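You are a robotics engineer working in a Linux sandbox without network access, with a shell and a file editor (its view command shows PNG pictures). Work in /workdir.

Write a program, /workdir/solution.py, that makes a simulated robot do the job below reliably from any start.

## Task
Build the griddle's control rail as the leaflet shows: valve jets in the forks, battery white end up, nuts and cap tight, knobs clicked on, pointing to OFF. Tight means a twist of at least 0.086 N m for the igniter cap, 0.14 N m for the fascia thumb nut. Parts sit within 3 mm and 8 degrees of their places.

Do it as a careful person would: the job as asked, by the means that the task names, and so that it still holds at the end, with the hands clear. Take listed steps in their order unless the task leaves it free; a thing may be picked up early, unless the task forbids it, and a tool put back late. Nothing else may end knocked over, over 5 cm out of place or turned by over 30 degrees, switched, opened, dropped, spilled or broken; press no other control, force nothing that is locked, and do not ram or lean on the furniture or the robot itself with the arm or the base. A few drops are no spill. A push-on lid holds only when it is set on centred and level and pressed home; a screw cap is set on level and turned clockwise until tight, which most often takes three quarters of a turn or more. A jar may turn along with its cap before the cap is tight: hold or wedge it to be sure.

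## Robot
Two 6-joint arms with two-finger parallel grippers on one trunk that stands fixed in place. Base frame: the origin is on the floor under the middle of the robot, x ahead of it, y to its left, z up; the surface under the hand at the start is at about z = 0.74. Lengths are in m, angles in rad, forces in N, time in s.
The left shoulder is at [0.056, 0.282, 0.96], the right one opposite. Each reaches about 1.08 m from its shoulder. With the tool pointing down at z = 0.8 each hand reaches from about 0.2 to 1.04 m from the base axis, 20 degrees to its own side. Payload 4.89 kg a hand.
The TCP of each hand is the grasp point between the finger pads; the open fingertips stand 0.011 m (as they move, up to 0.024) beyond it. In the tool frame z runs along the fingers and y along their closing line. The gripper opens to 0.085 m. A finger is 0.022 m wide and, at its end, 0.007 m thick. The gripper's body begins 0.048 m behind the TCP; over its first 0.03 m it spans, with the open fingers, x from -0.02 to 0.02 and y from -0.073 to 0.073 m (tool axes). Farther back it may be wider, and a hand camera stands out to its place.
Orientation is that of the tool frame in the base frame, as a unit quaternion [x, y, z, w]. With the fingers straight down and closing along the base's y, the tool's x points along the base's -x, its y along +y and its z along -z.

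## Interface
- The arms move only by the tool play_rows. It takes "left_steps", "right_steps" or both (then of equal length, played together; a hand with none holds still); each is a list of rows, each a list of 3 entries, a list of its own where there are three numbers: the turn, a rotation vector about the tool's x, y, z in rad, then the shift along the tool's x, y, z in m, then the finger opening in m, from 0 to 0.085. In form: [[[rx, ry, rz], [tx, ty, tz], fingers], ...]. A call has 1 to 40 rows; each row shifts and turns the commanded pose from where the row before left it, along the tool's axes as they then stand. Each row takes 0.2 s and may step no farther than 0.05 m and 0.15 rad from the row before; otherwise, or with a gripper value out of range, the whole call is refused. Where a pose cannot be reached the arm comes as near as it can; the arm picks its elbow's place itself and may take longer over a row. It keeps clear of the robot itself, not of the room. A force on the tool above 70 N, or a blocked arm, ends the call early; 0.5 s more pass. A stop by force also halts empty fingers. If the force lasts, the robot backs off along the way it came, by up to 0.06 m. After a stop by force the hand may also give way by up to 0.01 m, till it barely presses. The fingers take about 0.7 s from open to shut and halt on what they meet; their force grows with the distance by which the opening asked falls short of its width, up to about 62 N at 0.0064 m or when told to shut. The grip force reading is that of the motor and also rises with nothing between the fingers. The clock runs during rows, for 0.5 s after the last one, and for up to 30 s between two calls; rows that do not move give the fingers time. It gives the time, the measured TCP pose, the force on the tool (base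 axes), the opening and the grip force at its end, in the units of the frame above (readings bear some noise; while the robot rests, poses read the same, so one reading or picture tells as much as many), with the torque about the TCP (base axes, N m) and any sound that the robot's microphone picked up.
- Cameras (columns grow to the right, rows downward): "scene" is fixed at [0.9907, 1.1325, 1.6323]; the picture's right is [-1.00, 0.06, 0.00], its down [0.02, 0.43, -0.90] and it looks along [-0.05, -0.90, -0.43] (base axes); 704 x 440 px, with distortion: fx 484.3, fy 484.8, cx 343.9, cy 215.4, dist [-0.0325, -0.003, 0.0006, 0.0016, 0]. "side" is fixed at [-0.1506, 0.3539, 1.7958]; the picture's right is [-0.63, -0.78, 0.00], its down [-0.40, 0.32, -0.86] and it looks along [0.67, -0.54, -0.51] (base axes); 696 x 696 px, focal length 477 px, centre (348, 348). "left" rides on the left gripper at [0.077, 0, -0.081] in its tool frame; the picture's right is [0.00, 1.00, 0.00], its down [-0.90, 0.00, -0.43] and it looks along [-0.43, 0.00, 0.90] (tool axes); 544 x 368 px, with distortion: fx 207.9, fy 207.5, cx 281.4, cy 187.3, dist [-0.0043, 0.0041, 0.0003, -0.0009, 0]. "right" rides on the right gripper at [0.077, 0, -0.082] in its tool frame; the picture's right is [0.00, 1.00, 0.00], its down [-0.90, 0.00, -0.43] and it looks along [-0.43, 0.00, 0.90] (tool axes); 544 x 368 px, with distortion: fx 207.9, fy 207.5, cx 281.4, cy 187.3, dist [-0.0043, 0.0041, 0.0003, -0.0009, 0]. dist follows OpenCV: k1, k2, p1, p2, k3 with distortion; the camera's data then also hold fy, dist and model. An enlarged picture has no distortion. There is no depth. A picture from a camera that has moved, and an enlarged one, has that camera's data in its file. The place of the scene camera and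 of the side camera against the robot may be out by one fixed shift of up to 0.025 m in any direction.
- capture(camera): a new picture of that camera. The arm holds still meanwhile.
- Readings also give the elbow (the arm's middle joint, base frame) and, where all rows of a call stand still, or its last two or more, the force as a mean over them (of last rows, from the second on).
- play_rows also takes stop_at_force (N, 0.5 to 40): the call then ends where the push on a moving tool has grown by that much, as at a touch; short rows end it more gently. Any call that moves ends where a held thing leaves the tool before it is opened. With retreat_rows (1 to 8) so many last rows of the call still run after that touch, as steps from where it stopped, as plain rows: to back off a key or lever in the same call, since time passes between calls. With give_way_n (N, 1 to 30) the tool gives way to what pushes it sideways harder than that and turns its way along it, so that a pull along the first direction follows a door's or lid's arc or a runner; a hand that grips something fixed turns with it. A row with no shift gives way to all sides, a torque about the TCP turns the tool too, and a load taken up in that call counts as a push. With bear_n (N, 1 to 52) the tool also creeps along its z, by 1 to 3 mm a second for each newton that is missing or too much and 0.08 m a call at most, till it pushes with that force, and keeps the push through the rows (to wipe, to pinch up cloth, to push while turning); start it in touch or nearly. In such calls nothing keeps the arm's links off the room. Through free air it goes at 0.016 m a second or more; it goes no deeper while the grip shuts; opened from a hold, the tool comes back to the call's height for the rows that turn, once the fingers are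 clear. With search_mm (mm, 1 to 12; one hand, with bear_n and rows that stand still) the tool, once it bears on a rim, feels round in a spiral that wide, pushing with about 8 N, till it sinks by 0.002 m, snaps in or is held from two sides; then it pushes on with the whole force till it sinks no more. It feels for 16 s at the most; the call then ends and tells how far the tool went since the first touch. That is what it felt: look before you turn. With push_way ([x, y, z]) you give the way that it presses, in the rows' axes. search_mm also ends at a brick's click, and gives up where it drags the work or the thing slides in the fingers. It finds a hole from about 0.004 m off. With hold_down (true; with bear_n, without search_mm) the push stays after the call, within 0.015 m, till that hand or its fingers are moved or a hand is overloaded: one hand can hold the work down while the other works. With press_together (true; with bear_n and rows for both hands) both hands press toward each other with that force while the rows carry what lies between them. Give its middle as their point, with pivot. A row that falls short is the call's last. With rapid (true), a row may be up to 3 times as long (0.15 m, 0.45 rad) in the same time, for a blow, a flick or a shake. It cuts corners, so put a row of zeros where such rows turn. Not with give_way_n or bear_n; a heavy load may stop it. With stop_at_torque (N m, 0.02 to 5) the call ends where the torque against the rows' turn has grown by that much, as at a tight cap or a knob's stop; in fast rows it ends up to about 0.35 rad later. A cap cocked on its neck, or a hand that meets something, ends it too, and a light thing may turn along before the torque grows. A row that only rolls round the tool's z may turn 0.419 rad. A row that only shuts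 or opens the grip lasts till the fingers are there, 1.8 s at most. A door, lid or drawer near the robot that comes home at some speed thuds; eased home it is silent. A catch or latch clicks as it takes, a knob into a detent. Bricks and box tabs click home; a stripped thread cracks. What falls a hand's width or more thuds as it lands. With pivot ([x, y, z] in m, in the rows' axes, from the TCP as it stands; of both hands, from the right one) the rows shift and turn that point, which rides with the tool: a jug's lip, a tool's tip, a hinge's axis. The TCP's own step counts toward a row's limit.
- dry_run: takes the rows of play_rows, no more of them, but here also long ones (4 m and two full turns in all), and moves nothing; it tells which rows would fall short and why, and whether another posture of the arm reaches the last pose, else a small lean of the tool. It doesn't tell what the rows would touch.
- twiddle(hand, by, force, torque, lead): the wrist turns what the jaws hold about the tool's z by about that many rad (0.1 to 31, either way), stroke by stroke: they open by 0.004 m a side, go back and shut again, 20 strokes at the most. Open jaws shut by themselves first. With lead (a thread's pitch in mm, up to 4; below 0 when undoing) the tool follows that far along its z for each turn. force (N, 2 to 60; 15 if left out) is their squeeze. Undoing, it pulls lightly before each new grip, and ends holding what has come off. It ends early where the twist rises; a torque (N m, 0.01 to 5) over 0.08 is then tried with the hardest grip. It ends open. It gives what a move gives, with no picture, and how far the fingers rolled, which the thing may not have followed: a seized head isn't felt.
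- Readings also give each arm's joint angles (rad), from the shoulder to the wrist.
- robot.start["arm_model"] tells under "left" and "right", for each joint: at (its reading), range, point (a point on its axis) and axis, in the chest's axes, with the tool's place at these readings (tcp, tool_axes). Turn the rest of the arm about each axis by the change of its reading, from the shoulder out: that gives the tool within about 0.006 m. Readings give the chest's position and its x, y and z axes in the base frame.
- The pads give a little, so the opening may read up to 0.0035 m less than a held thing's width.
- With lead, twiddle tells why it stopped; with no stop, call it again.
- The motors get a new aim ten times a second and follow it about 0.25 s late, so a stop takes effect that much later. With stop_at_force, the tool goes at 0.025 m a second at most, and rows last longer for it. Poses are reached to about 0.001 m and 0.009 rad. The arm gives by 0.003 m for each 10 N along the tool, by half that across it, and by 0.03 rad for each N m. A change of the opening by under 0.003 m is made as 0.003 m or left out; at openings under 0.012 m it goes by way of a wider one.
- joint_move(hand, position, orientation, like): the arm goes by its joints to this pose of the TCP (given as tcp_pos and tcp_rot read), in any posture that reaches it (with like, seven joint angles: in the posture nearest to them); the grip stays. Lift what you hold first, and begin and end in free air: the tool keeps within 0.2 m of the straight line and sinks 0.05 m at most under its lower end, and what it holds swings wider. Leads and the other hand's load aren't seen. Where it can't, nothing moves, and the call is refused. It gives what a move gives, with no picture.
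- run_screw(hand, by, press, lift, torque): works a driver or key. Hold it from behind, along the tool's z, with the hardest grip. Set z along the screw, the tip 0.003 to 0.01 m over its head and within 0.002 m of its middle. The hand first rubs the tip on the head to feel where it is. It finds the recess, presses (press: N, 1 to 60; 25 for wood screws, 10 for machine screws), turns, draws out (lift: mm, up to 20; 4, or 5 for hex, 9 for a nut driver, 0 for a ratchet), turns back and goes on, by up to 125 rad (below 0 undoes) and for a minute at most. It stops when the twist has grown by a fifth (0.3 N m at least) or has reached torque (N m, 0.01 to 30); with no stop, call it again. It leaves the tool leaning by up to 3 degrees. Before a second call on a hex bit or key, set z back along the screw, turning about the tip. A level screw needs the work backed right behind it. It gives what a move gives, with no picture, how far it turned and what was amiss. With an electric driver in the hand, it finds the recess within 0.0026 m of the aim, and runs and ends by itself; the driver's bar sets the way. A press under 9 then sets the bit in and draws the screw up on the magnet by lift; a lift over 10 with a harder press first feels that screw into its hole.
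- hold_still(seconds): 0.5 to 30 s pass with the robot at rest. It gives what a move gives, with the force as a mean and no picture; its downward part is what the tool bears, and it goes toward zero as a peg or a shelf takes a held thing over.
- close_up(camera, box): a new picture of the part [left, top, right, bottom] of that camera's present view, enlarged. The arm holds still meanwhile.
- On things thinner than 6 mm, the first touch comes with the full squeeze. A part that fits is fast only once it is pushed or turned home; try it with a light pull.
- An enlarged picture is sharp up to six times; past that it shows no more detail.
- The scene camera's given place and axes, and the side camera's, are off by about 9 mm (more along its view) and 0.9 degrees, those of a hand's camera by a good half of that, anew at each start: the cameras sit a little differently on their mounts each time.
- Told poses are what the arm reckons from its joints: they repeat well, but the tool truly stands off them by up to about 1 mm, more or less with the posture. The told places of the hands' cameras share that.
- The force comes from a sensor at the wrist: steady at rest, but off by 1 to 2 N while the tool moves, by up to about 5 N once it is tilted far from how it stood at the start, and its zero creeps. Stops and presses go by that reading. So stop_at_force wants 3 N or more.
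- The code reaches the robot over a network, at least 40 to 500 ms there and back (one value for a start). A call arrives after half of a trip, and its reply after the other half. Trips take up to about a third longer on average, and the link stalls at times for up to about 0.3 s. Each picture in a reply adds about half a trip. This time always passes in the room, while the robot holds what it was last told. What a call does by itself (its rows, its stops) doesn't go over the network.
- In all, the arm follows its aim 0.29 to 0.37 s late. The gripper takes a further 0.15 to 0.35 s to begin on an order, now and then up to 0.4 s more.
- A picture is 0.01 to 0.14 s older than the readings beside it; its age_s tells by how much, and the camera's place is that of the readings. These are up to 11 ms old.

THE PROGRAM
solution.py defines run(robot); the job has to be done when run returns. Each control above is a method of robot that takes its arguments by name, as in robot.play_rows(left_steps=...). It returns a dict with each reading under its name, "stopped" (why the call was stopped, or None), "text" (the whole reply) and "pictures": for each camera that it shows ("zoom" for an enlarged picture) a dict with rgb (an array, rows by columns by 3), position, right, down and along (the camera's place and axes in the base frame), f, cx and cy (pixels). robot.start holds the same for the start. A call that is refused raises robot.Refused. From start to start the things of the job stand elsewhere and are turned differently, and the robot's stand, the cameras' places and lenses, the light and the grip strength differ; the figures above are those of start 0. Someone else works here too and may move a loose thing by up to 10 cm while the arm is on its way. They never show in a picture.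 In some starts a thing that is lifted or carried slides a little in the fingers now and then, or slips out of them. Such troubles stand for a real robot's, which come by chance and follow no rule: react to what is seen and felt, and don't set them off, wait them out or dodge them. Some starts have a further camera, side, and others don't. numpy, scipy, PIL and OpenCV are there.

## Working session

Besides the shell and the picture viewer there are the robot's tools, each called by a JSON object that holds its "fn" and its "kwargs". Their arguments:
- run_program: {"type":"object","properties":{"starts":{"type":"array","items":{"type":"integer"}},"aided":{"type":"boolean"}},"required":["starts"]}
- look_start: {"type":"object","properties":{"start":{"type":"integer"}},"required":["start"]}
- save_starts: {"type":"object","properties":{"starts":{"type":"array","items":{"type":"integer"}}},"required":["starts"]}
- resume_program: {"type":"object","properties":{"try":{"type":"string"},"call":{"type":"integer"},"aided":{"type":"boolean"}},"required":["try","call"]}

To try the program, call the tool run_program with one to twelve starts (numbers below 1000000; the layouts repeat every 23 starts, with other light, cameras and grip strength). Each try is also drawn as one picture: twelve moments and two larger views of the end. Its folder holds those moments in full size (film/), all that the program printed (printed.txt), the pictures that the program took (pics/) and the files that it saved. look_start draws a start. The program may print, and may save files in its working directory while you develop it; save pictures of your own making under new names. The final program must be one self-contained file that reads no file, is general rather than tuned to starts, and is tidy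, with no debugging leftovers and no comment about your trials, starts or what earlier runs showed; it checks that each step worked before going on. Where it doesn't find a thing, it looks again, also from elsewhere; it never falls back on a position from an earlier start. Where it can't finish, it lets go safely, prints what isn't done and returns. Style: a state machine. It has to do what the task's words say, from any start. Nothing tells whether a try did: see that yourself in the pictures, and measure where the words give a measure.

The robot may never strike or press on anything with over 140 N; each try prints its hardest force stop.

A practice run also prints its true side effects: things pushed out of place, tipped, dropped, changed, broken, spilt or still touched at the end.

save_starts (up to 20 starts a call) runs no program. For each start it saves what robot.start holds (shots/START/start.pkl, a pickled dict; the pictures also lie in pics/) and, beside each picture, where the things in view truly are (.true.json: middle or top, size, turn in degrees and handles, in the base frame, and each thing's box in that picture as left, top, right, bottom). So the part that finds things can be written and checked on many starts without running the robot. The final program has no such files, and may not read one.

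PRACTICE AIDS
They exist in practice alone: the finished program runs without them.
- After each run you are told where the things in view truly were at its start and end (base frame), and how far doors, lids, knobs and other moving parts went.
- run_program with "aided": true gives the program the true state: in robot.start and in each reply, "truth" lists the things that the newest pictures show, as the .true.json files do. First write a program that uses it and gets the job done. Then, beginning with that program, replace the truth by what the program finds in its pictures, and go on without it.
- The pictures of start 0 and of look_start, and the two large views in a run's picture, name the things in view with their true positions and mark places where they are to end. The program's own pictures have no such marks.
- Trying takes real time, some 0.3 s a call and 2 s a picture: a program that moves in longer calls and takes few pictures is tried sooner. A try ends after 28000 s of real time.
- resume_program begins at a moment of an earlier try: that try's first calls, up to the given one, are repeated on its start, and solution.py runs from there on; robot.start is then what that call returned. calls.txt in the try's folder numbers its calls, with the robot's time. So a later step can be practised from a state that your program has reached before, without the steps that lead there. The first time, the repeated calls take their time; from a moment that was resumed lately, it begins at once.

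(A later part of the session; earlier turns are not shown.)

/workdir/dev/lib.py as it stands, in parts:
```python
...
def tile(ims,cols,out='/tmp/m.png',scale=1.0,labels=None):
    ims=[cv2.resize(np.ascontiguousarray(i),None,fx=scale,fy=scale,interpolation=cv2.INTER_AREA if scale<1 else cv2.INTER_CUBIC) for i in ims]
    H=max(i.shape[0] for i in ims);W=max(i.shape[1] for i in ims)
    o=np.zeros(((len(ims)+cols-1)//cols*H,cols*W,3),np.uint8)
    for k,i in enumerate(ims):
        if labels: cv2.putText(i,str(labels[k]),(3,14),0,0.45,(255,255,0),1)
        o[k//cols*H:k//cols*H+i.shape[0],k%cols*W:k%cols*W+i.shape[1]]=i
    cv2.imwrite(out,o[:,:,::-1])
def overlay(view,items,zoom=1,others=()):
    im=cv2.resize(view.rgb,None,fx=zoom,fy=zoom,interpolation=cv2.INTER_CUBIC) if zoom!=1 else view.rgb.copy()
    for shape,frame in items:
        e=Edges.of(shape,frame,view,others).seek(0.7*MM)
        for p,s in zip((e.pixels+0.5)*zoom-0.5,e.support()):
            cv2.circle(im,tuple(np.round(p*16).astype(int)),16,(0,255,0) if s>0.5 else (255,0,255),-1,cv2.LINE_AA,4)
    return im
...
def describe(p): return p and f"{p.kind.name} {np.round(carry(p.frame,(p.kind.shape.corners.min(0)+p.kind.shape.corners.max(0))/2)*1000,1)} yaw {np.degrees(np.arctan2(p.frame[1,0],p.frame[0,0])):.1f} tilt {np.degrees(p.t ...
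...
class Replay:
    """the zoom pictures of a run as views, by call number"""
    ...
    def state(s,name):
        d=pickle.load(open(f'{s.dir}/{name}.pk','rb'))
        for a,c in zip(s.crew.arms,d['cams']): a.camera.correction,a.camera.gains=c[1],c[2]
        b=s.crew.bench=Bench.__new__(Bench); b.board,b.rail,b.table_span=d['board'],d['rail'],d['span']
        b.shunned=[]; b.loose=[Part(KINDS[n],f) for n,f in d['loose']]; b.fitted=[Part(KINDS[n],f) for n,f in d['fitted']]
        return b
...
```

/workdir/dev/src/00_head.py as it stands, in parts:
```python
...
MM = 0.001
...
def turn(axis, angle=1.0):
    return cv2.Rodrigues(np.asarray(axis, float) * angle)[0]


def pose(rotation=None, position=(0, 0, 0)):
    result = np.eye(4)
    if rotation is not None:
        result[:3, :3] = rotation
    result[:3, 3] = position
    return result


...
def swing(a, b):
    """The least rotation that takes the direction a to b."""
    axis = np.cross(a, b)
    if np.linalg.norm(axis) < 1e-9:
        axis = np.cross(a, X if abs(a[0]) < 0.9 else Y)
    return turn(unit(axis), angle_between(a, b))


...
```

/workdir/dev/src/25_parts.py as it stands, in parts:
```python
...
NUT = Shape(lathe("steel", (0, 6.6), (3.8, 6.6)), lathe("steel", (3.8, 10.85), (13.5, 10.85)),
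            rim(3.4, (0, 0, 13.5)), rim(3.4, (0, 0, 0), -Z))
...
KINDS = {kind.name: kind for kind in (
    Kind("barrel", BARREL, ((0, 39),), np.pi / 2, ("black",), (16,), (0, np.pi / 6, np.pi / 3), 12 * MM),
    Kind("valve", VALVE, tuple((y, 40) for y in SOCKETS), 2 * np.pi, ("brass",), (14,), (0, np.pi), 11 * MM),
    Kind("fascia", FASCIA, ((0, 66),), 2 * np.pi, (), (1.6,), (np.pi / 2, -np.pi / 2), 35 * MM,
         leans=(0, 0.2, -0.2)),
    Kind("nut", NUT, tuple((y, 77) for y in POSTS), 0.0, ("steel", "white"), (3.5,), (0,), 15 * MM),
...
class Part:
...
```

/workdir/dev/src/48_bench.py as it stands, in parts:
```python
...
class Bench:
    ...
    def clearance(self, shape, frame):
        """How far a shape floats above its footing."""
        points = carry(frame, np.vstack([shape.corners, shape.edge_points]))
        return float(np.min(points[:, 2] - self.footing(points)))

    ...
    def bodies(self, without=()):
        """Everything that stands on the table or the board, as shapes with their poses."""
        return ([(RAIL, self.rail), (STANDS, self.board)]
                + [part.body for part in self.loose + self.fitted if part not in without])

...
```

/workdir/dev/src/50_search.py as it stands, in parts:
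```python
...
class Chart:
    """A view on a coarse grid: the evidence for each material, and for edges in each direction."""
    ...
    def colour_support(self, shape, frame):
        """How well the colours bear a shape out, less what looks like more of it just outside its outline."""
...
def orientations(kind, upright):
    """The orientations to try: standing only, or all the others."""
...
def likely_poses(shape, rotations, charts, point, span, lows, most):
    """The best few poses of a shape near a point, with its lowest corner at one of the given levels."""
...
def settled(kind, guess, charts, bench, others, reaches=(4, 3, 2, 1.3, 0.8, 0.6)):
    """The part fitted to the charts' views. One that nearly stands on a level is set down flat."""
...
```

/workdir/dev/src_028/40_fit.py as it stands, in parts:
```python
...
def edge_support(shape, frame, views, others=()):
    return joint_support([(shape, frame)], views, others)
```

View /tmp/m.png

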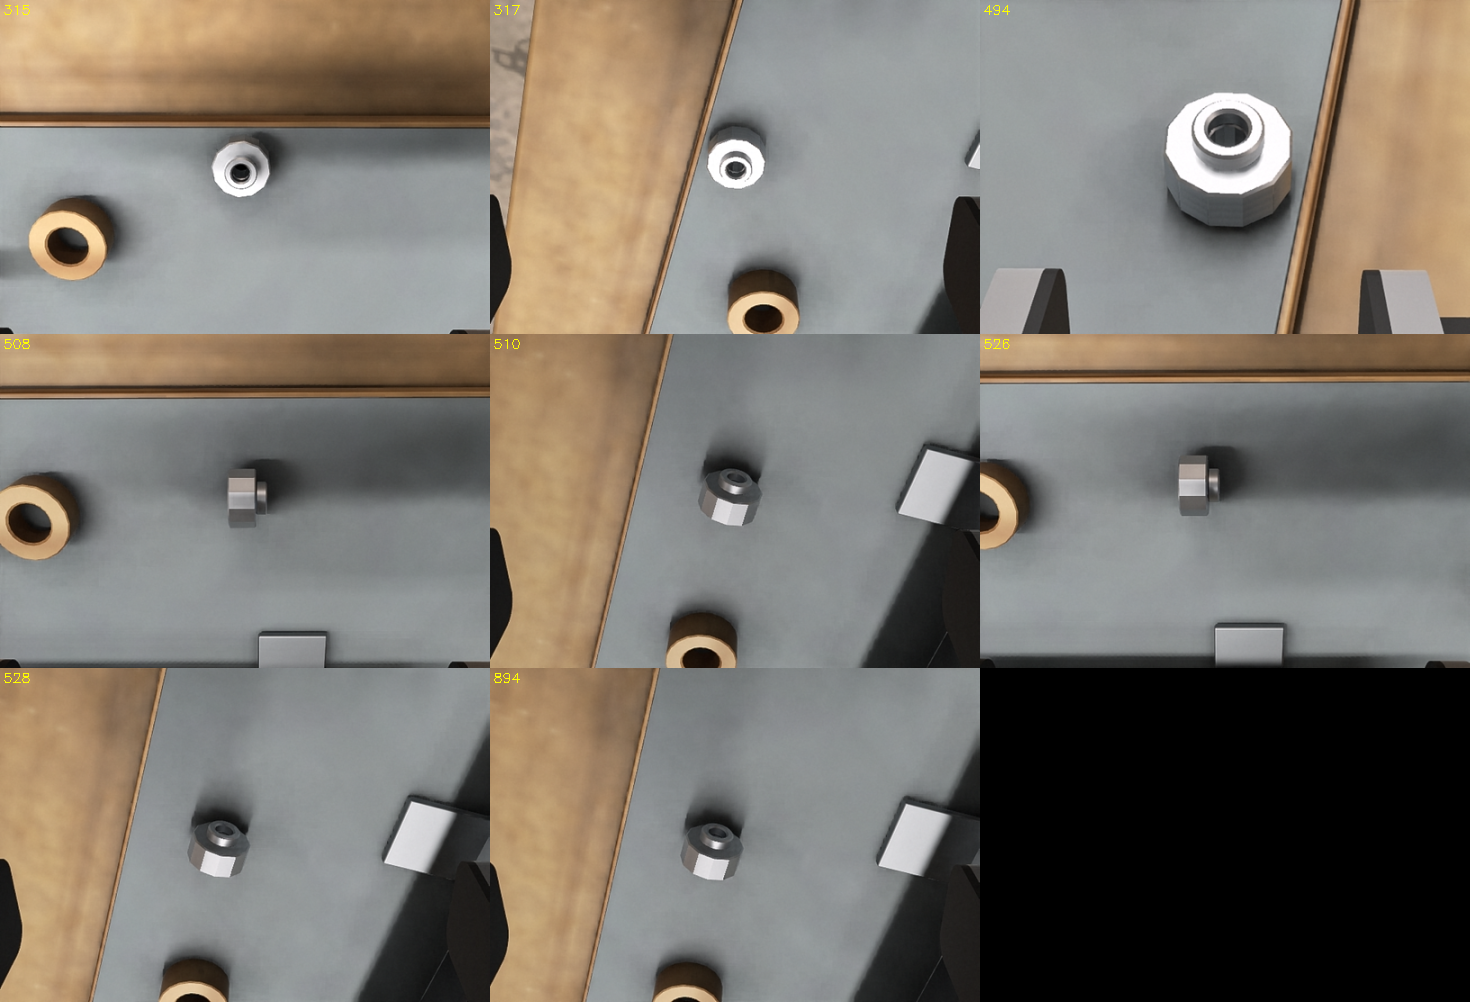

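```bash
cd /workdir/dev; cat src/40_fit.py; cat src/20_shapes.py
```

```text
# --------------------------------------------------------------------------
# Fitting shapes to the edges in pictures
# --------------------------------------------------------------------------

FAINT_EDGE = 0.012


@dataclass
class Edges:
    """A shape's edge samples in one view, and where the picture's edges lie across them."""
    view: View
    points: np.ndarray
    pixels: np.ndarray
    normals: np.ndarray
    scale: np.ndarray
    outline: np.ndarray
    offsets: np.ndarray = None
    strengths: np.ndarray = None

    @classmethod
    def of(cls, shape, frame, view, others=()):
        index, outline = shape.seen_edges(carry(inverse(frame), view.eye))
        points = carry(frame, shape.edge_points[index])
        pixels, depth = view.project(points)
        runs = view.project(points + MM * shape.tangents[index] @ frame[:3, :3].T)[0] - pixels
        lengths = np.linalg.norm(runs, axis=1)
        scale = view.focal / depth
        kept = view.shows(points, others=others) & (lengths > 0.3 * MM * scale)
        normals = runs[kept, ::-1] * [1, -1] / lengths[kept, None]
        return cls(view, points[kept], pixels[kept], normals, scale[kept], outline[kept])

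    def seek(self, reach, shift=(0, 0)):
        """Finds the likeliest edge within reach of each sample."""
        self.offsets, self.strengths = np.zeros((2, len(self.points)))
        if not len(self.points):
            return self
        span = max(reach * self.scale.mean(), 1.5)
        step = max(0.7, span / 10)
        steps = step * np.arange(-int(span / step) - 3, int(span / step) + 4)
        across = (self.pixels + shift)[:, None] + steps[:, None] * self.normals[:, None]
        along = (self.normals[:, ::-1] * [1, -1])[:, None] * max(1.0, 0.3 * MM * self.scale.mean())
        profile = sum(View.sample(self.view.tones, across + side * along) for side in (-1, 0, 1)) / 3
        slope = np.linalg.norm(profile[:, 2:] - profile[:, :-2], axis=2) / (2 * min(step, 1.2) * np.sqrt(3))
        before, here, after = slope[:, :-2], slope[:, 1:-1], slope[:, 2:]
        worth = np.where((here >= before) & (here > after) & (here > FAINT_EDGE),
                         np.sqrt(here) * np.exp(-(steps[2:-2] / span) ** 2), 0)
        rows, best = np.arange(len(worth)), worth.argmax(axis=1)
        before, here, after = before[rows, best], here[rows, best], after[rows, best]
        fine = 0.5 * (before - after) / np.minimum(before - 2 * here + after, -1e-9)
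        self.offsets = steps[2:-2][best] + step * np.clip(fine, -0.5, 0.5) + self.normals @ shift
        self.strengths = np.where(worth[rows, best] > 0, here / (here + 3 * FAINT_EDGE), 0)
        return self

    def weights(self, spread):
        """Robust weights, given how far off a true edge may still be."""
        sigma = np.hypot(0.5, spread * self.scale)
        return self.strengths / (sigma ** 2 * (1 + (self.offsets / sigma) ** 2) ** 2)

    def rates(self, frame):
        """How the offsets follow a turn and a shift of the shape, about and along a frame's axes."""
        camera = self.view.frame
        slope = (self.pixels - self.view.middle) / self.view.focal
        pull = np.column_stack([self.normals, -np.sum(self.normals * slope, axis=1)]) * self.scale[:, None]
        pull = pull @ camera[:3, :3].T @ frame[:3, :3]
        return np.hstack([np.cross(carry(inverse(frame), self.points), pull), pull])

    def support(self):
        """For each sample, how well an edge bears it out, from 0 to 1."""
        sigma = np.hypot(0.9, 0.3 * MM * self.scale)
        return np.minimum(1, 1.6 * self.strengths) * np.exp(-0.5 * (self.offsets / sigma) ** 2)


def edges_of(bodies, views, others):
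    return [Edges.of(*body, view, [*others, *bodies[:index], *bodies[index + 1:]])
            for index, body in enumerate(bodies) for view in views]


def moved(bodies, motion):
    return [(shape, motion @ frame) for shape, frame in bodies]


def twisted(twist):
    return pose(turn(twist[:3]), twist[3:])


def slack(tilt, yaw, across, height):
    """How far a pose may be from its guess: radians about, and metres along, the axes of its frame."""
    return np.array([tilt, tilt, yaw, across, across, height])


FREE = slack(0.5, 0.5, 0.02, 0.02)
EDGE_TRUST = 0.1


def robust_step(terms, so_far, spreads, reach):
    """The change of some unknowns that best closes the offsets of edges, each given with its rates.

    The unknowns, which have changed so far already, are held to their spreads.
    """
    total = np.zeros(len(spreads))
    for share in (1.0, 0.55, 0.3):
        matrix, vector = np.diag(spreads ** -2.0), -(so_far + total) / spreads ** 2
        for match, rates in terms:
            weighted = rates.T * EDGE_TRUST * match.weights(share * reach * MM)
            matrix, vector = matrix + weighted @ rates, vector + weighted @ match.offsets
        change = np.linalg.solve(matrix, vector)
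        total += change
        for match, rates in terms:
            match.offsets = match.offsets - rates @ change
    return total


def displacement(bodies, anchor, views, freedom, reaches, others=()):
    """The one motion, about an anchor, that brings the edges of shapes at their poses onto those of the views.

    Reaches are in millimetres.
    """
    twist, motion = np.zeros(6), np.eye(4)
    for reach in reaches:
        matches = [match.seek(reach * MM) for match in edges_of(moved(bodies, motion), views, others)]
        pivot = shifted(anchor, anchor[:3, :3] @ twist[3:])
        twist = twist + robust_step([(match, match.rates(pivot)) for match in matches], twist, freedom, reach)
        motion = anchor @ twisted(twist) @ inverse(anchor)
    return motion


def fit(shape, guess, views, freedom=FREE, reaches=(3, 2, 1.2, 0.8, 0.6), axes=None, others=()):
    """Moves a shape from the guess until its edges lie on those of the views."""
    anchor = pose(guess[:3, :3] if axes is None else axes, carry(guess, shape.centre))
    return displacement([(shape, guess)], anchor, views, freedom, reaches, others) @ guess


def joint_support(bodies, views, others=()):
    """The share of the edges of shapes at their poses that the views bear out; outlines count double."""
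    matches = [match.seek(0.7 * MM) for match in edges_of(bodies, views, others)]
    weights = np.concatenate([1.0 + match.outline for match in matches])
    return float(np.concatenate([match.support() for match in matches]) @ weights / max(weights.sum(), 30))


def edge_support(shape, frame, views, others=()):
    return joint_support([(shape, frame)], views, others)


# --------------------------------------------------------------------------
# Shapes: unions of convex solids, with points along their edges and on their faces
# --------------------------------------------------------------------------

def sphere_points(count):
    index = np.arange(count) + 0.5
    height, angle = 1 - 2 * index / count, np.pi * (1 + 5 ** 0.5) * index
    radius = np.sqrt(1 - height ** 2)
    return np.column_stack([radius * np.cos(angle), radius * np.sin(angle), height])


def ball(centre, radius):
    return centre + radius * sphere_points(60)


def circle_points(count):
    angle = 2 * np.pi * (np.arange(count) + 0.5) / count
    return np.column_stack([np.cos(angle), np.sin(angle), np.zeros(count)])


def along_line(a, b, spacing):
    count = max(1, int(round(np.linalg.norm(b - a) / spacing)))
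    return a + np.outer((np.arange(count) + 0.5) / count, b - a)


@dataclass
class Solid:
    corners: np.ndarray
    material: str
    outlined: bool = True
    bevelled: bool = False  # a box whose bevels are too narrow to count as faces


@dataclass
class Mark:
    """Lines on a surface: the rim of a bore or the border of a colour."""
    points: np.ndarray
    tangents: np.ndarray
    normals: np.ndarray


def lathe(material, *profile, at=(0, 0, 0), axis=Z, sides=24, outlined=True):
    """A round solid from (height, radius) pairs."""
    corners = np.vstack([radius * circle_points(sides) + height * Z for height, radius in profile])
    return Solid((corners @ swing(Z, axis).T + at) * MM, material, outlined)


def block(material, x, y, z, bevel=0.0, outlined=True):
    """A box from its three (low, high) spans."""
    middle, half = np.mean([x, y, z], axis=1), np.ptp([x, y, z], axis=1) / 2
    signs = np.array(list(itertools.product((-1, 1), repeat=3)))
    halves = [half - bevel * (1 - axis) for axis in np.eye(3)] if bevel else [half]
    return Solid(np.vstack([middle + signs * h for h in halves]) * MM, material, outlined, bevel > 0)


def rim(radius, at, facing=Z):
    """A circle on a level face, or, where facing is None, a band round an upright wall."""
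    outward = circle_points(max(16, int(3 * radius)))
    normals = outward if facing is None else np.tile(facing, (len(outward), 1))
    return Mark((radius * outward + at) * MM, np.cross(Z, outward), normals)


def stroke(a, b, facing=Z, spacing=1.5):
    a, b = np.array(a, float), np.array(b, float)
    points = along_line(a, b, spacing)
    return Mark(points * MM, np.tile(unit(b - a), (len(points), 1)), np.tile(facing, (len(points), 1)))


class Shape:
    SHRINK = 0.15 * MM

    def __init__(self, *pieces, spacing=1.5, most_per_edge=1000, hollow=None):
        self.pieces = pieces
        self.solids = [p for p in pieces if isinstance(p, Solid)]
        planes, edges, faces = [], [], []
        for solid in self.solids:
            hull = ConvexHull(solid.corners)
            planes.append(np.unique(hull.equations.round(7), axis=0))
            faces += self._face_samples(solid, hull, spacing * MM)
            if solid.outlined:
                edges += self._edge_samples(hull, spacing * MM, most_per_edge)
        edges += [np.hstack([m.points, m.tangents, m.normals, m.normals, np.ones((len(m.points), 1))])
                  for m in pieces if isinstance(m, Mark)]
        self.planes = np.vstack(planes)
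        self.firsts = np.cumsum([0] + [len(p) for p in planes[:-1]])
        self.corners = np.vstack([s.corners for s in self.solids])
        edges = np.vstack(edges + [np.empty((0, 13))])
        edges = edges[~(self.contains(edges[:, :3]) | (hollow.contains(edges[:, :3]) if hollow else False))]
        self.edge_points, self.tangents, self.sides_a, self.sides_b = np.split(edges[:, :12], 4, axis=1)
        self.creased = edges[:, 12] > 0
        faces = np.vstack(faces)
        faces = faces[~self.contains(faces[:, :3] + 0.3 * MM * faces[:, 3:6])]
        self.face_points, self.face_normals, self.face_materials = faces[:, :3], faces[:, 3:6], faces[:, 6].astype(int)
        self.centre = self.face_points.mean(axis=0)
        self.radius = np.linalg.norm(self.corners - self.centre, axis=1).max()
        self._aspects = {}

    @staticmethod
    def _edge_samples(hull, spacing, most):
        samples = []
        for face, neighbours in enumerate(hull.neighbors):
            for corner, other in enumerate(neighbours):
                side_a, side_b = hull.equations[face, :3], hull.equations[other, :3]
                if other > face and side_a @ side_b < 0.99999:
                    a, b = hull.points[np.delete(hull.simplices[face], corner)]
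                    points = along_line(a, b, max(spacing, np.linalg.norm(b - a) / most))
                    rest = np.concatenate([unit(b - a), side_a, side_b, [side_a @ side_b < 0.85]])
                    if np.linalg.norm(b - a) > 0.45 * spacing:
                        samples.append(np.hstack([points, np.tile(rest, (len(points), 1))]))
        return samples

    @staticmethod
    def _face_samples(solid, hull, spacing):
        triangles = hull.points[hull.simplices]
        areas = np.linalg.norm(np.cross(triangles[:, 1] - triangles[:, 0], triangles[:, 2] - triangles[:, 0]), axis=1)
        if solid.bevelled:
            areas *= np.abs(hull.equations[:, :3]).max(axis=1) > 0.99
        count = int(areas.sum() / 2 / spacing ** 2) + 1
        index = np.arange(count)
        chosen = np.searchsorted(np.cumsum(areas) / areas.sum(), (index + 0.5) / count)
        root, share = np.sqrt(index * 0.7548777 % 1), index * 0.5698403 % 1
        weights = np.column_stack([1 - root, root * (1 - share), root * share])
        points = np.einsum("nk,nkd->nd", weights, triangles[chosen])
        return [np.column_stack([points, hull.equations[chosen, :3], np.full(count, MATERIALS.index(solid.material))])]

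    def depths(self, points):
        """How far each point lies outside the nearest solid, by its planes; below zero inside."""
        heights = points @ self.planes[:, :3].T + self.planes[:, 3]
        return np.maximum.reduceat(heights, self.firsts, axis=1).min(axis=1) if len(points) else np.empty(0)

    def contains(self, points):
        return self.depths(points) < -self.SHRINK

    def hides(self, points, eye):
        """Whether the line from each point to the eye passes through the shape."""
        hidden = np.zeros(len(points), bool)
        rays = eye - points
        nearest = np.clip(np.sum((self.centre - points) * rays, axis=1) / np.sum(rays ** 2, axis=1), 0, 1)
        near = np.linalg.norm(points + nearest[:, None] * rays - self.centre, axis=1) < self.radius
        if near.any():
            start = (points[near] @ self.planes[:, :3].T + self.planes[:, 3] + self.SHRINK).astype(np.float32)
            rate = (rays[near] @ self.planes[:, :3].T).astype(np.float32)
            rate[np.abs(rate) < 1e-9] = 1e-9
            crossing = -start / rate
            enter = np.maximum.reduceat(np.where(rate < 0, crossing, 0), self.firsts, axis=1)
            leave = np.minimum.reduceat(np.where(rate > 0, crossing, 1), self.firsts, axis=1)
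            hidden[near] = (np.maximum(enter, 0) < np.minimum(leave, 1)).any(axis=1)
        return hidden

    def seen_edges(self, eye):
        """The edge samples that an eye, given in the shape's frame, sees, and which of them are outline."""
        rays = eye - self.edge_points
        front_a, front_b = np.sum(rays * self.sides_a, axis=1) > 0, np.sum(rays * self.sides_b, axis=1) > 0
        outline = front_a != front_b
        index = np.flatnonzero(outline | (self.creased & front_a))
        index = index[~self.hides(self.edge_points[index], eye)]
        return index, outline[index]

    def seen_faces(self, eye, most=400):
        """Face samples that an eye sees, as dense as they would lie in its picture."""
        rays = eye - self.face_points
        facing = np.sum(rays * self.face_normals, axis=1) / np.linalg.norm(rays, axis=1)
        index = np.flatnonzero(facing > 0.15 + 0.85 * (np.arange(len(rays)) * 0.618034 % 1))
        index = index[::len(index) // most + 1]
        return index[~self.hides(self.face_points[index], eye)]

    def aspect(self, eye):
        """A thinned-out set of the edge and face samples seen from about that direction."""
        key = tuple(np.round(unit(eye - self.centre) * 7).astype(int))
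        if key not in self._aspects:
            eye = self.centre + 0.19 * unit(np.array(key, float))
            edges, outline = self.seen_edges(eye)
            edges = np.concatenate([edges, edges[outline]])
            self._aspects[key] = edges[::len(edges) // 110 + 1], self.seen_faces(eye, 90)
        return self._aspects[key]

    def surround(self, frame, margin):
        """Points that enclose the shape at a pose, with a margin."""
        return np.vstack([carry(frame, self.corners) + margin * way for way in (X, Y, Z, -X, -Y, -Z)])

    def lowest(self, frame):
        return float(carry(frame, self.corners)[:, 2].min())
```

```bash
cd /workdir/dev; cat > _z.py <<'E'
from lib import *
r=Replay('037_start117'); b=r.state('state7')
b.loose=[p for p in b.loose if p.kind.name!='nut']
K=KINDS['nut']; ims=[]
for calls,pt in (((508,510),(0.6839,0.0353,0.7663)),((526,528),(0.689,0.0446,0.765)),((315,317),(0.6608,0.0228,0.765))):
    views=[r(n) for n in calls]; charts=[Chart(v,b,b.bodies()) for v in views]
    c=np.array([0.6822,0.0372,0.7645]) if calls[0]>400 else np.array([0.6604,0.0223,0.7595])
    for sgn in (1,-1):
        R=swing(Z,sgn*Y) if calls[0]>400 else turn(X,np.pi*(sgn<0))
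        g=pose(R,c-R@NUT.centre)
        p=settled(K,g,charts,b,b.bodies())
        print(calls,sgn,describe(p),'edges',[round(edge_support(NUT,p.frame,[v]),2) for v in views],'col',[round(ch.colour_support(NUT,p.frame),2) for ch in charts],'clear',b.clearance(NUT,p.frame))
        if sgn<0: ims+=[overlay(v,[p.body],2)[170:500,330:660] for v in views]
    for up in (True,False):
        lows=np.array([b.level]) if up else np.arange(b.level-0.012,b.level+MM,4*MM)
        for g in likely_poses(NUT,orientations(K,up),charts,np.array(pt),0.024,lows,3 if up else 10):
            print('   ',describe(Part(K,g)),'->',describe(settled(K,g,charts,b,b.bodies())))
tile(ims,3,scale=1.3)
E
python3 _z.py
```

```text
(508, 510) 1 nut [681.4  33.5 763.7] yaw -0.3 tilt 90.1 s 0.62 edges [0.7, 0.73] col [0.19, 0.33] clear -0.00014618780884712024
(508, 510) -1 nut [681.5  37.1 763.6] yaw -1.3 tilt 88.3 s 0.67 edges [0.82, 0.76] col [0.08, 0.37] clear -0.00027373802030250527
    nut [677.9  44.3 760.1] yaw 0.0 tilt 0.0 s 0.00 -> nut [679.9  43.9 755.9] yaw -0.5 tilt 10.6 s 0.31
    nut [681.1  39.5 750.2] yaw 1.9 tilt 24.1 s 0.00 -> nut [681.   39.8 750. ] yaw 1.9 tilt 18.3 s 0.07
    nut [679.6  41.9 758.4] yaw -3.5 tilt 41.6 s 0.00 -> nut [679.7  41.2 757.6] yaw -7.3 tilt 45.2 s 0.34
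    nut [678.8  41.2 754.4] yaw -5.1 tilt 44.6 s 0.00 -> nut [679.1  40.6 752.8] yaw -5.4 tilt 39.7 s 0.17
    nut [681.4  40.8 754.4] yaw 10.5 tilt 47.4 s 0.00 -> nut [682.   40.1 753.7] yaw 10.5 tilt 47.1 s 0.17
    nut [681.2  41.5 754.2] yaw -1.7 tilt 19.5 s 0.00 -> nut [680.1  42.2 754.1] yaw 1.6 tilt 23.3 s 0.22
    nut [679.   41.6 754.3] yaw 5.9 tilt 36.6 s 0.00 -> nut [679.5  41.3 751. ] yaw 5.2 tilt 40.2 s 0.11
    nut [679.3  41.3 752.1] yaw -0.2 tilt 9.1 s 0.00 -> nut [680.5  40.6 750.5] yaw 0.2 tilt 9.3 s 0.14
    nut [680.9  39.1 750.5] yaw 0.3 tilt 53.3 s 0.00 -> nut [680.5  38.1 750.4] yaw 0.8 tilt 65.2 s 0.00
    nut [681.4  41.1 754.3] yaw 4.1 tilt 34.7 s 0.00 -> nut [682.1  40.1 754.4] yaw 4.6 tilt 35.0 s 0.21
    nut [678.9  43.1 761.7] yaw 116.4 tilt 143.9 s 0.00 -> nut [678.7  42.6 761.6] yaw 112.7 tilt 139.2 s 0.34
(526, 528) 1 nut [680.5  37.2 768.2] yaw -1.4 tilt 88.9 s 0.44 edges [0.43, 0.69] col [0.05, 0.38] clear 0.004340203088014416
(526, 528) -1 nut [681.4  37.1 763.6] yaw -0.1 tilt 89.7 s 0.64 edges [0.79, 0.73] col [0.05, 0.37] clear -0.00022044251637332035
    nut [678.5  43.1 760.1] yaw 0.0 tilt 0.0 s 0.00 -> nut [680.2  42.1 754.6] yaw 0.1 tilt 9.2 s 0.31
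    nut [678.8  43.4 758.3] yaw -3.6 tilt 28.7 s 0.00 -> nut [680.2  42.  755.3] yaw 0.6 tilt 22.1 s 0.28
    nut [681.7  39.8 750.2] yaw 1.9 tilt 24.1 s 0.00 -> nut [681.3  39.3 751.4] yaw 4.5 tilt 24.5 s 0.13
    nut [678.4  41.6 752.1] yaw -0.2 tilt 9.1 s 0.00 -> nut [680.1  39.5 749.7] yaw 1.9 tilt 8.8 s 0.09
    nut [678.6  42.5 758.4] yaw 2.4 tilt 45.4 s 0.00 -> nut [680.1  41.5 756. ] yaw 5.1 tilt 49.3 s 0.29
    nut [678.6  43.5 759.8] yaw -21.7 tilt 149.6 s 0.00 -> nut [679.8  42.5 758. ] yaw -16.2 tilt 148.1 s 0.24
    nut [681.5  40.7 754.3] yaw 1.3 tilt 38.0 s 0.00 -> nut [680.4  41.  756.1] yaw 5.4 tilt 39.6 s 0.26
    nut [679.9  41.9 753.9] yaw 65.2 tilt 162.3 s 0.00 -> nut [680.1  41.  755.2] yaw 63.0 tilt 157.6 s 0.19
    nut [680.   44.7 761.9] yaw 26.2 tilt 173.0 s 0.00 -> nut [679.9  45.3 759.7] yaw 29.5 tilt 180.0 s 0.43
    nut [682.   38.1 750.4] yaw 10.5 tilt 47.4 s 0.00 -> nut [682.   37.6 751.4] yaw 9.9 tilt 46.0 s 0.09
    nut [678.   42.8 758.3] yaw -7.8 tilt 41.2 s 0.00 -> nut [678.5  41.3 755.5] yaw -7.8 tilt 42.9 s 0.27
(315, 317) 1 nut [660.7  22.3 754.6] yaw -0.0 tilt 2.3 s 0.53 edges [0.67, 0.78] col [0.32, 0.48] clear -0.005397990563223765
(315, 317) -1 nut [660.4  22.3 759.4] yaw 2.1 tilt 180.0 s 0.57 edges [0.65, 0.58] col [0.31, 0.45] clear -0.00033613586122671624
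    nut [657.8  25.8 760.1] yaw 0.0 tilt 0.0 s 0.00 -> nut [660.6  22.3 754.7] yaw -0.5 tilt 2.3 s 0.53
    nut [660.8  24.6 754.2] yaw 0.1 tilt 16.8 s 0.00 -> nut [660.7  22.3 754.6] yaw -0.5 tilt 2.7 s 0.51
    nut [662.7  21.2 754.2] yaw 1.0 tilt 22.0 s 0.00 -> nut [662.9  22.  755.4] yaw -0.4 tilt 15.4 s 0.29
    nut [659.4  22.8 757.9] yaw -143.4 tilt 169.3 s 0.00 -> nut [660.4  22.3 759.4] yaw -147.0 tilt 180.0 s 0.56
    nut [660.8  21.4 757.9] yaw 26.2 tilt 173.0 s 0.00 -> nut [660.4  22.3 759.4] yaw 33.1 tilt 180.0 s 0.57
    nut [660.6  22.7 757.9] yaw -122.7 tilt 164.3 s 0.00 -> nut [660.4  22.3 759.5] yaw -118.6 tilt 180.0 s 0.57
    nut [659.4  22.8 759.9] yaw 111.2 tilt 175.9 s 0.00 -> nut [660.4  22.3 759.5] yaw 120.2 tilt 180.0 s 0.57
    nut [659.5  25.6 759.9] yaw 84.5 tilt 158.8 s 0.00 -> nut [659.6  23.7 758.3] yaw 82.3 tilt 162.0 s 0.38
    nut [659.4  26.9 759.8] yaw 20.6 tilt 155.2 s 0.00 -> nut [660.6  24.6 757.6] yaw 17.0 tilt 157.5 s 0.36
    nut [660.7  22.6 757.9] yaw -58.4 tilt 170.9 s 0.00 -> nut [660.4  22.3 759.4] yaw -59.9 tilt 180.0 s 0.57
    nut [660.9  23.  757.9] yaw -38.0 tilt 165.4 s 0.00 -> nut [660.4  22.3 759.4] yaw -42.0 tilt 180.0 s 0.57
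```

View /tmp/m.png

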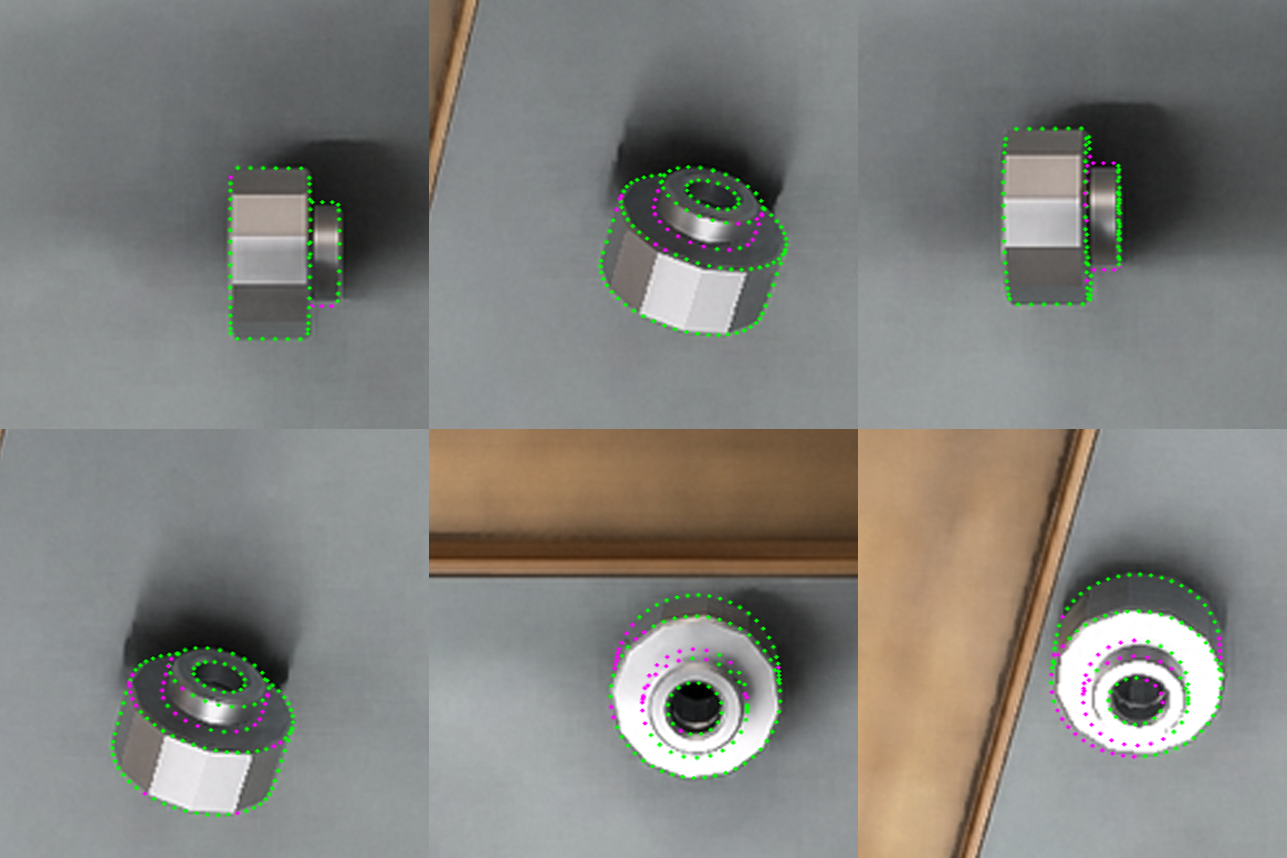

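```bash
cd /workdir; ls runs | tr '\n' ' '; echo; du -sh runs; df -h /workdir | tail -1; cat dev/dimfit.py | head -40; grep -h " truth " runs/037_start117/log.txt | head -2 | cut -c1-900; cat dev/src/15_materials.py
```

```text
003_start0 004_start0 005_start0 006_start0 007_start0 007_start14 007_start3 008_start0 008_start11 008_start14 008_start17 008_start19 008_start3 009_start0 009_start16 010_start0 011_start0 012_start0 013_start0 014_start0 014_start1 014_start2 015_start2 016_start2 017_start2 018_start2 019_start1 019_start2 019_start3 019_start4 020_start4 020_start5 020_start6 020_start7 020_start8 020_start9 021_start5 022_start10 022_start11 022_start12 022_start13 022_start14 022_start15 023_start17 023_start18 023_start19 023_start20 023_start21 023_start22 023_start39 024_start31 024_start34 024_start36 024_start37 024_start42 024_start46 024_start50 024_start51 025_start42 026_start30 026_start32 026_start36 026_start37 026_start38 026_start41 026_start42 026_start45 027_start35 027_start40 027_start45 027_start49 027_start57 027_start60 027_start65 027_start74 028_start33 028_start43 028_start47 028_start48 028_start52 028_start54 028_start59 028_start61 028_start65 028_start69 028_start73 028_start88 029_start54 030_start54 031_start43 032_start54 033_start100 033_start101 033_start103 033_start104 033_start105 033_start106 033_start108 033_start110 033_start111 033_start113 033_start114 033_start99 034_start99 035_start99 036_start99 037_start115 037_start116 037_start117 037_start118 037_start119 037_start120 037_start121 037_start125 037_start130 037_start132 037_start134 037_start135 
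4.7G	runs
/dev/vda        252G  6.5G   75G   8% /
from lib import *
from scipy.spatial import cKDTree
def dim_rates(build,q,keys):
    S=build(q); D=[]
    for k in keys:
        S2=build({**q,k:q[k]+0.01})
        A=np.hstack([S.edge_points,S.tangents**2*1e-3]);B=np.hstack([S2.edge_points,S2.tangents**2*1e-3])
        dist,i=cKDTree(B).query(A)
        dd=(S2.edge_points[i]-S.edge_points)/0.01
        dd[dist>0.05e-3]=0
        D.append(dd)
    return S,np.stack(D,-1),cKDTree(S.edge_points)
def joint(build,q,keys,groups,reaches,cams=(),qsig=2.0,verbose=True):
    """groups: list of dict(frame,views,freedom). cams: cameras to be refined"""
    q=dict(q);cams=list(cams); nk=len(keys)
    for g in groups: g.setdefault('tw',np.zeros(6))
    for reach in reaches:
        S,D,tree=dim_rates(build,q,keys)
        n=nk+6*len(groups)+6*len(cams); Ms=[]
        for gi,g in enumerate(groups):
            for v in g['views']:
                m=Edges.of(S,g['frame'],v,g.get('others',())).seek(reach*MM)
                if len(m.points)<5: continue
                r=m.rates(g['frame']); idx=tree.query(carry(inverse(g['frame']),m.points))[1]
                cols=list(range(nk))+list(range(nk+6*gi,nk+6*gi+6)); J=[np.einsum('nd,ndk->nk',r[:,3:],D[idx]),r]
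                if v.camera in cams:
                    c=nk+6*len(groups)+6*cams.index(v.camera); cols+=list(range(c,c+6)); J.append(-m.rates(v.frame))
                Ms.append((m,np.array(cols),np.hstack(J)))
        tot=np.zeros(n)
        pri=np.concatenate([np.full(nk,qsig)]+[g['freedom'] for g in groups]+[[.012]*3+[.005]*3]*len(cams))
        off=np.concatenate([np.zeros(nk)]+[g['tw'] for g in groups]+[np.r_[Rotation.from_matrix(c.correction[:3,:3]).as_rotvec(),c.correction[:3,3]] for c in cams])
        for sp in (1,.6,.35):
            H=np.diag(pri**-2.);b=-(off+tot)/pri**2
            for m,cols,J in Ms:
                W=J.T*0.1*m.weights(sp*reach*MM); H[np.ix_(cols,cols)]+=W@J; b[cols]+=W@m.offsets
            dx=np.linalg.solve(H,b); tot+=dx
            for m,cols,J in Ms: m.offsets=m.offsets-J@dx[cols]
        for i,k in enumerate(keys): q[k]+=tot[i]
        for gi,g in enumerate(groups):
            t=tot[nk+6*gi:nk+6*gi+6]; g['tw']=g['tw']+t; g['frame']=g['frame']@twisted(t)
[95] truth [('gas valve', [0.894, 0.22, 0.783], 30.0, 0, [0.752, 0.813]), ('gas valve', [0.711, 0.277, 0.783], -176.0, 0, [0.752, 0.813]), ('gas valve', [0.693, 0.104, 0.783], -55.0, 0, [0.752, 0.813]), ('gas valve', [0.774, 0.275, 0.783], 21.0, 0, [0.752, 0.813]), ('igniter barrel', [0.712, -0.026, 0.778], 55.0, 0, [0.752, 0.805]), ('igniter battery', [0.708, -0.1, 0.777], 168.0, 0, [0.752, 0.802]), ('control fascia', [0.925, -0.115, 0.757], -90.0, 0, [0.752, 0.763]), ('burner knob', [0.662, -0.521, 0.765], -147.0, 0, [0.752, 0.778]), ('burner knob', [0.703, -0.331, 0.765], -41.0, 0, [0.752, 0.778]), ('burner knob', [0.876, -0.508, 0.765], -52.0, 0, [0.752, 0.778]), ('burner knob', [0.919, -0.447, 0.765], 166.0, 0, [0.752, 0.778]), ('igniter cap', [0.606, -0.162, 0.754], 72.0, 0, [0.74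, 0.768]), ('fascia thumb nut', [0.626, -0.086, 0.747], 157.0, 0, [0.74, 0.754]), ('fascia thumb nut', 
[114] truth [('igniter barrel', [0.794, -0.115, 0.818], 0.0, 0, [0.792, 0.845]), ('gas rail', [0.795, -0.102, 0.798], -90.0, 0, [0.752, 0.844])]

# --------------------------------------------------------------------------
# Materials. A colour is (log red/green, log blue/green, log lightness) beside the grey of the board;
# each material has one or more shades, given as a colour and its spread.
# --------------------------------------------------------------------------

SHADES = {
    "mat": [((0, 0, -0.03), (0.025, 0.025, 0.17)), ((0.01, 0, -0.45), (0.03, 0.03, 0.22))],
    "wood": [((0.22, -0.27, -0.1), (0.045, 0.05, 0.2)), ((0.24, -0.27, -0.5), (0.045, 0.05, 0.22))],
    "brass": [((0.28, -0.6, -0.72), (0.06, 0.1, 0.27)), ((0.16, -0.5, -0.1), (0.07, 0.14, 0.27)),
              ((0.03, -0.12, 0.4), (0.035, 0.12, 0.12))],
    "black": [((0.03, -0.02, -1.35), (0.045, 0.04, 0.35))],
    "red": [((1.15, -0.07, -0.5), (0.2, 0.06, 0.3))],
    "brown": [((0.34, -0.16, -0.8), (0.05, 0.035, 0.22)), ((0.22, -0.09, -0.95), (0.05, 0.03, 0.35))],
    "green": [((-0.4, -0.35, -0.82), (0.16, 0.07, 0.22))],
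    "white": [((0.05, -0.05, 0.28), (0.045, 0.045, 0.18))],
    "steel": [((0.02, 0, -0.12), (0.03, 0.03, 0.25)), ((0, 0.01, -0.6), (0.03, 0.03, 0.3))],
    "sage": [((-0.03, -0.18, 0.15), (0.04, 0.045, 0.2))],
    "beech": [((0.2, -0.28, 0.05), (0.06, 0.07, 0.25))],
    "other": [((0.2, -0.2, -0.4), (0.5, 0.4, 0.7))],
}
MATERIALS = list(SHADES)
BLACK_LEVEL, BOARD_GREY = 24, 150


def colours_of(rgb):
    tones = np.log(rgb.astype(np.float32) + BLACK_LEVEL)
    return np.stack([tones[..., 0] - tones[..., 1], tones[..., 2] - tones[..., 1],
                     tones.mean(axis=-1) - np.log(BOARD_GREY + BLACK_LEVEL)], axis=-1).astype(np.float32)


def likeness(colours):
    """The log likelihood of each material, along a new first axis."""
    def density(middle, spread):
        distance = np.sum(((colours - np.float32(middle)) / np.float32(spread)) ** 2, axis=-1)
        return (1 + distance / 5) ** -4 / np.float32(np.prod(spread))
    return np.log([sum(density(*shade) for shade in shades) / len(shades) + 0.05 for shades in SHADES.values()])
```

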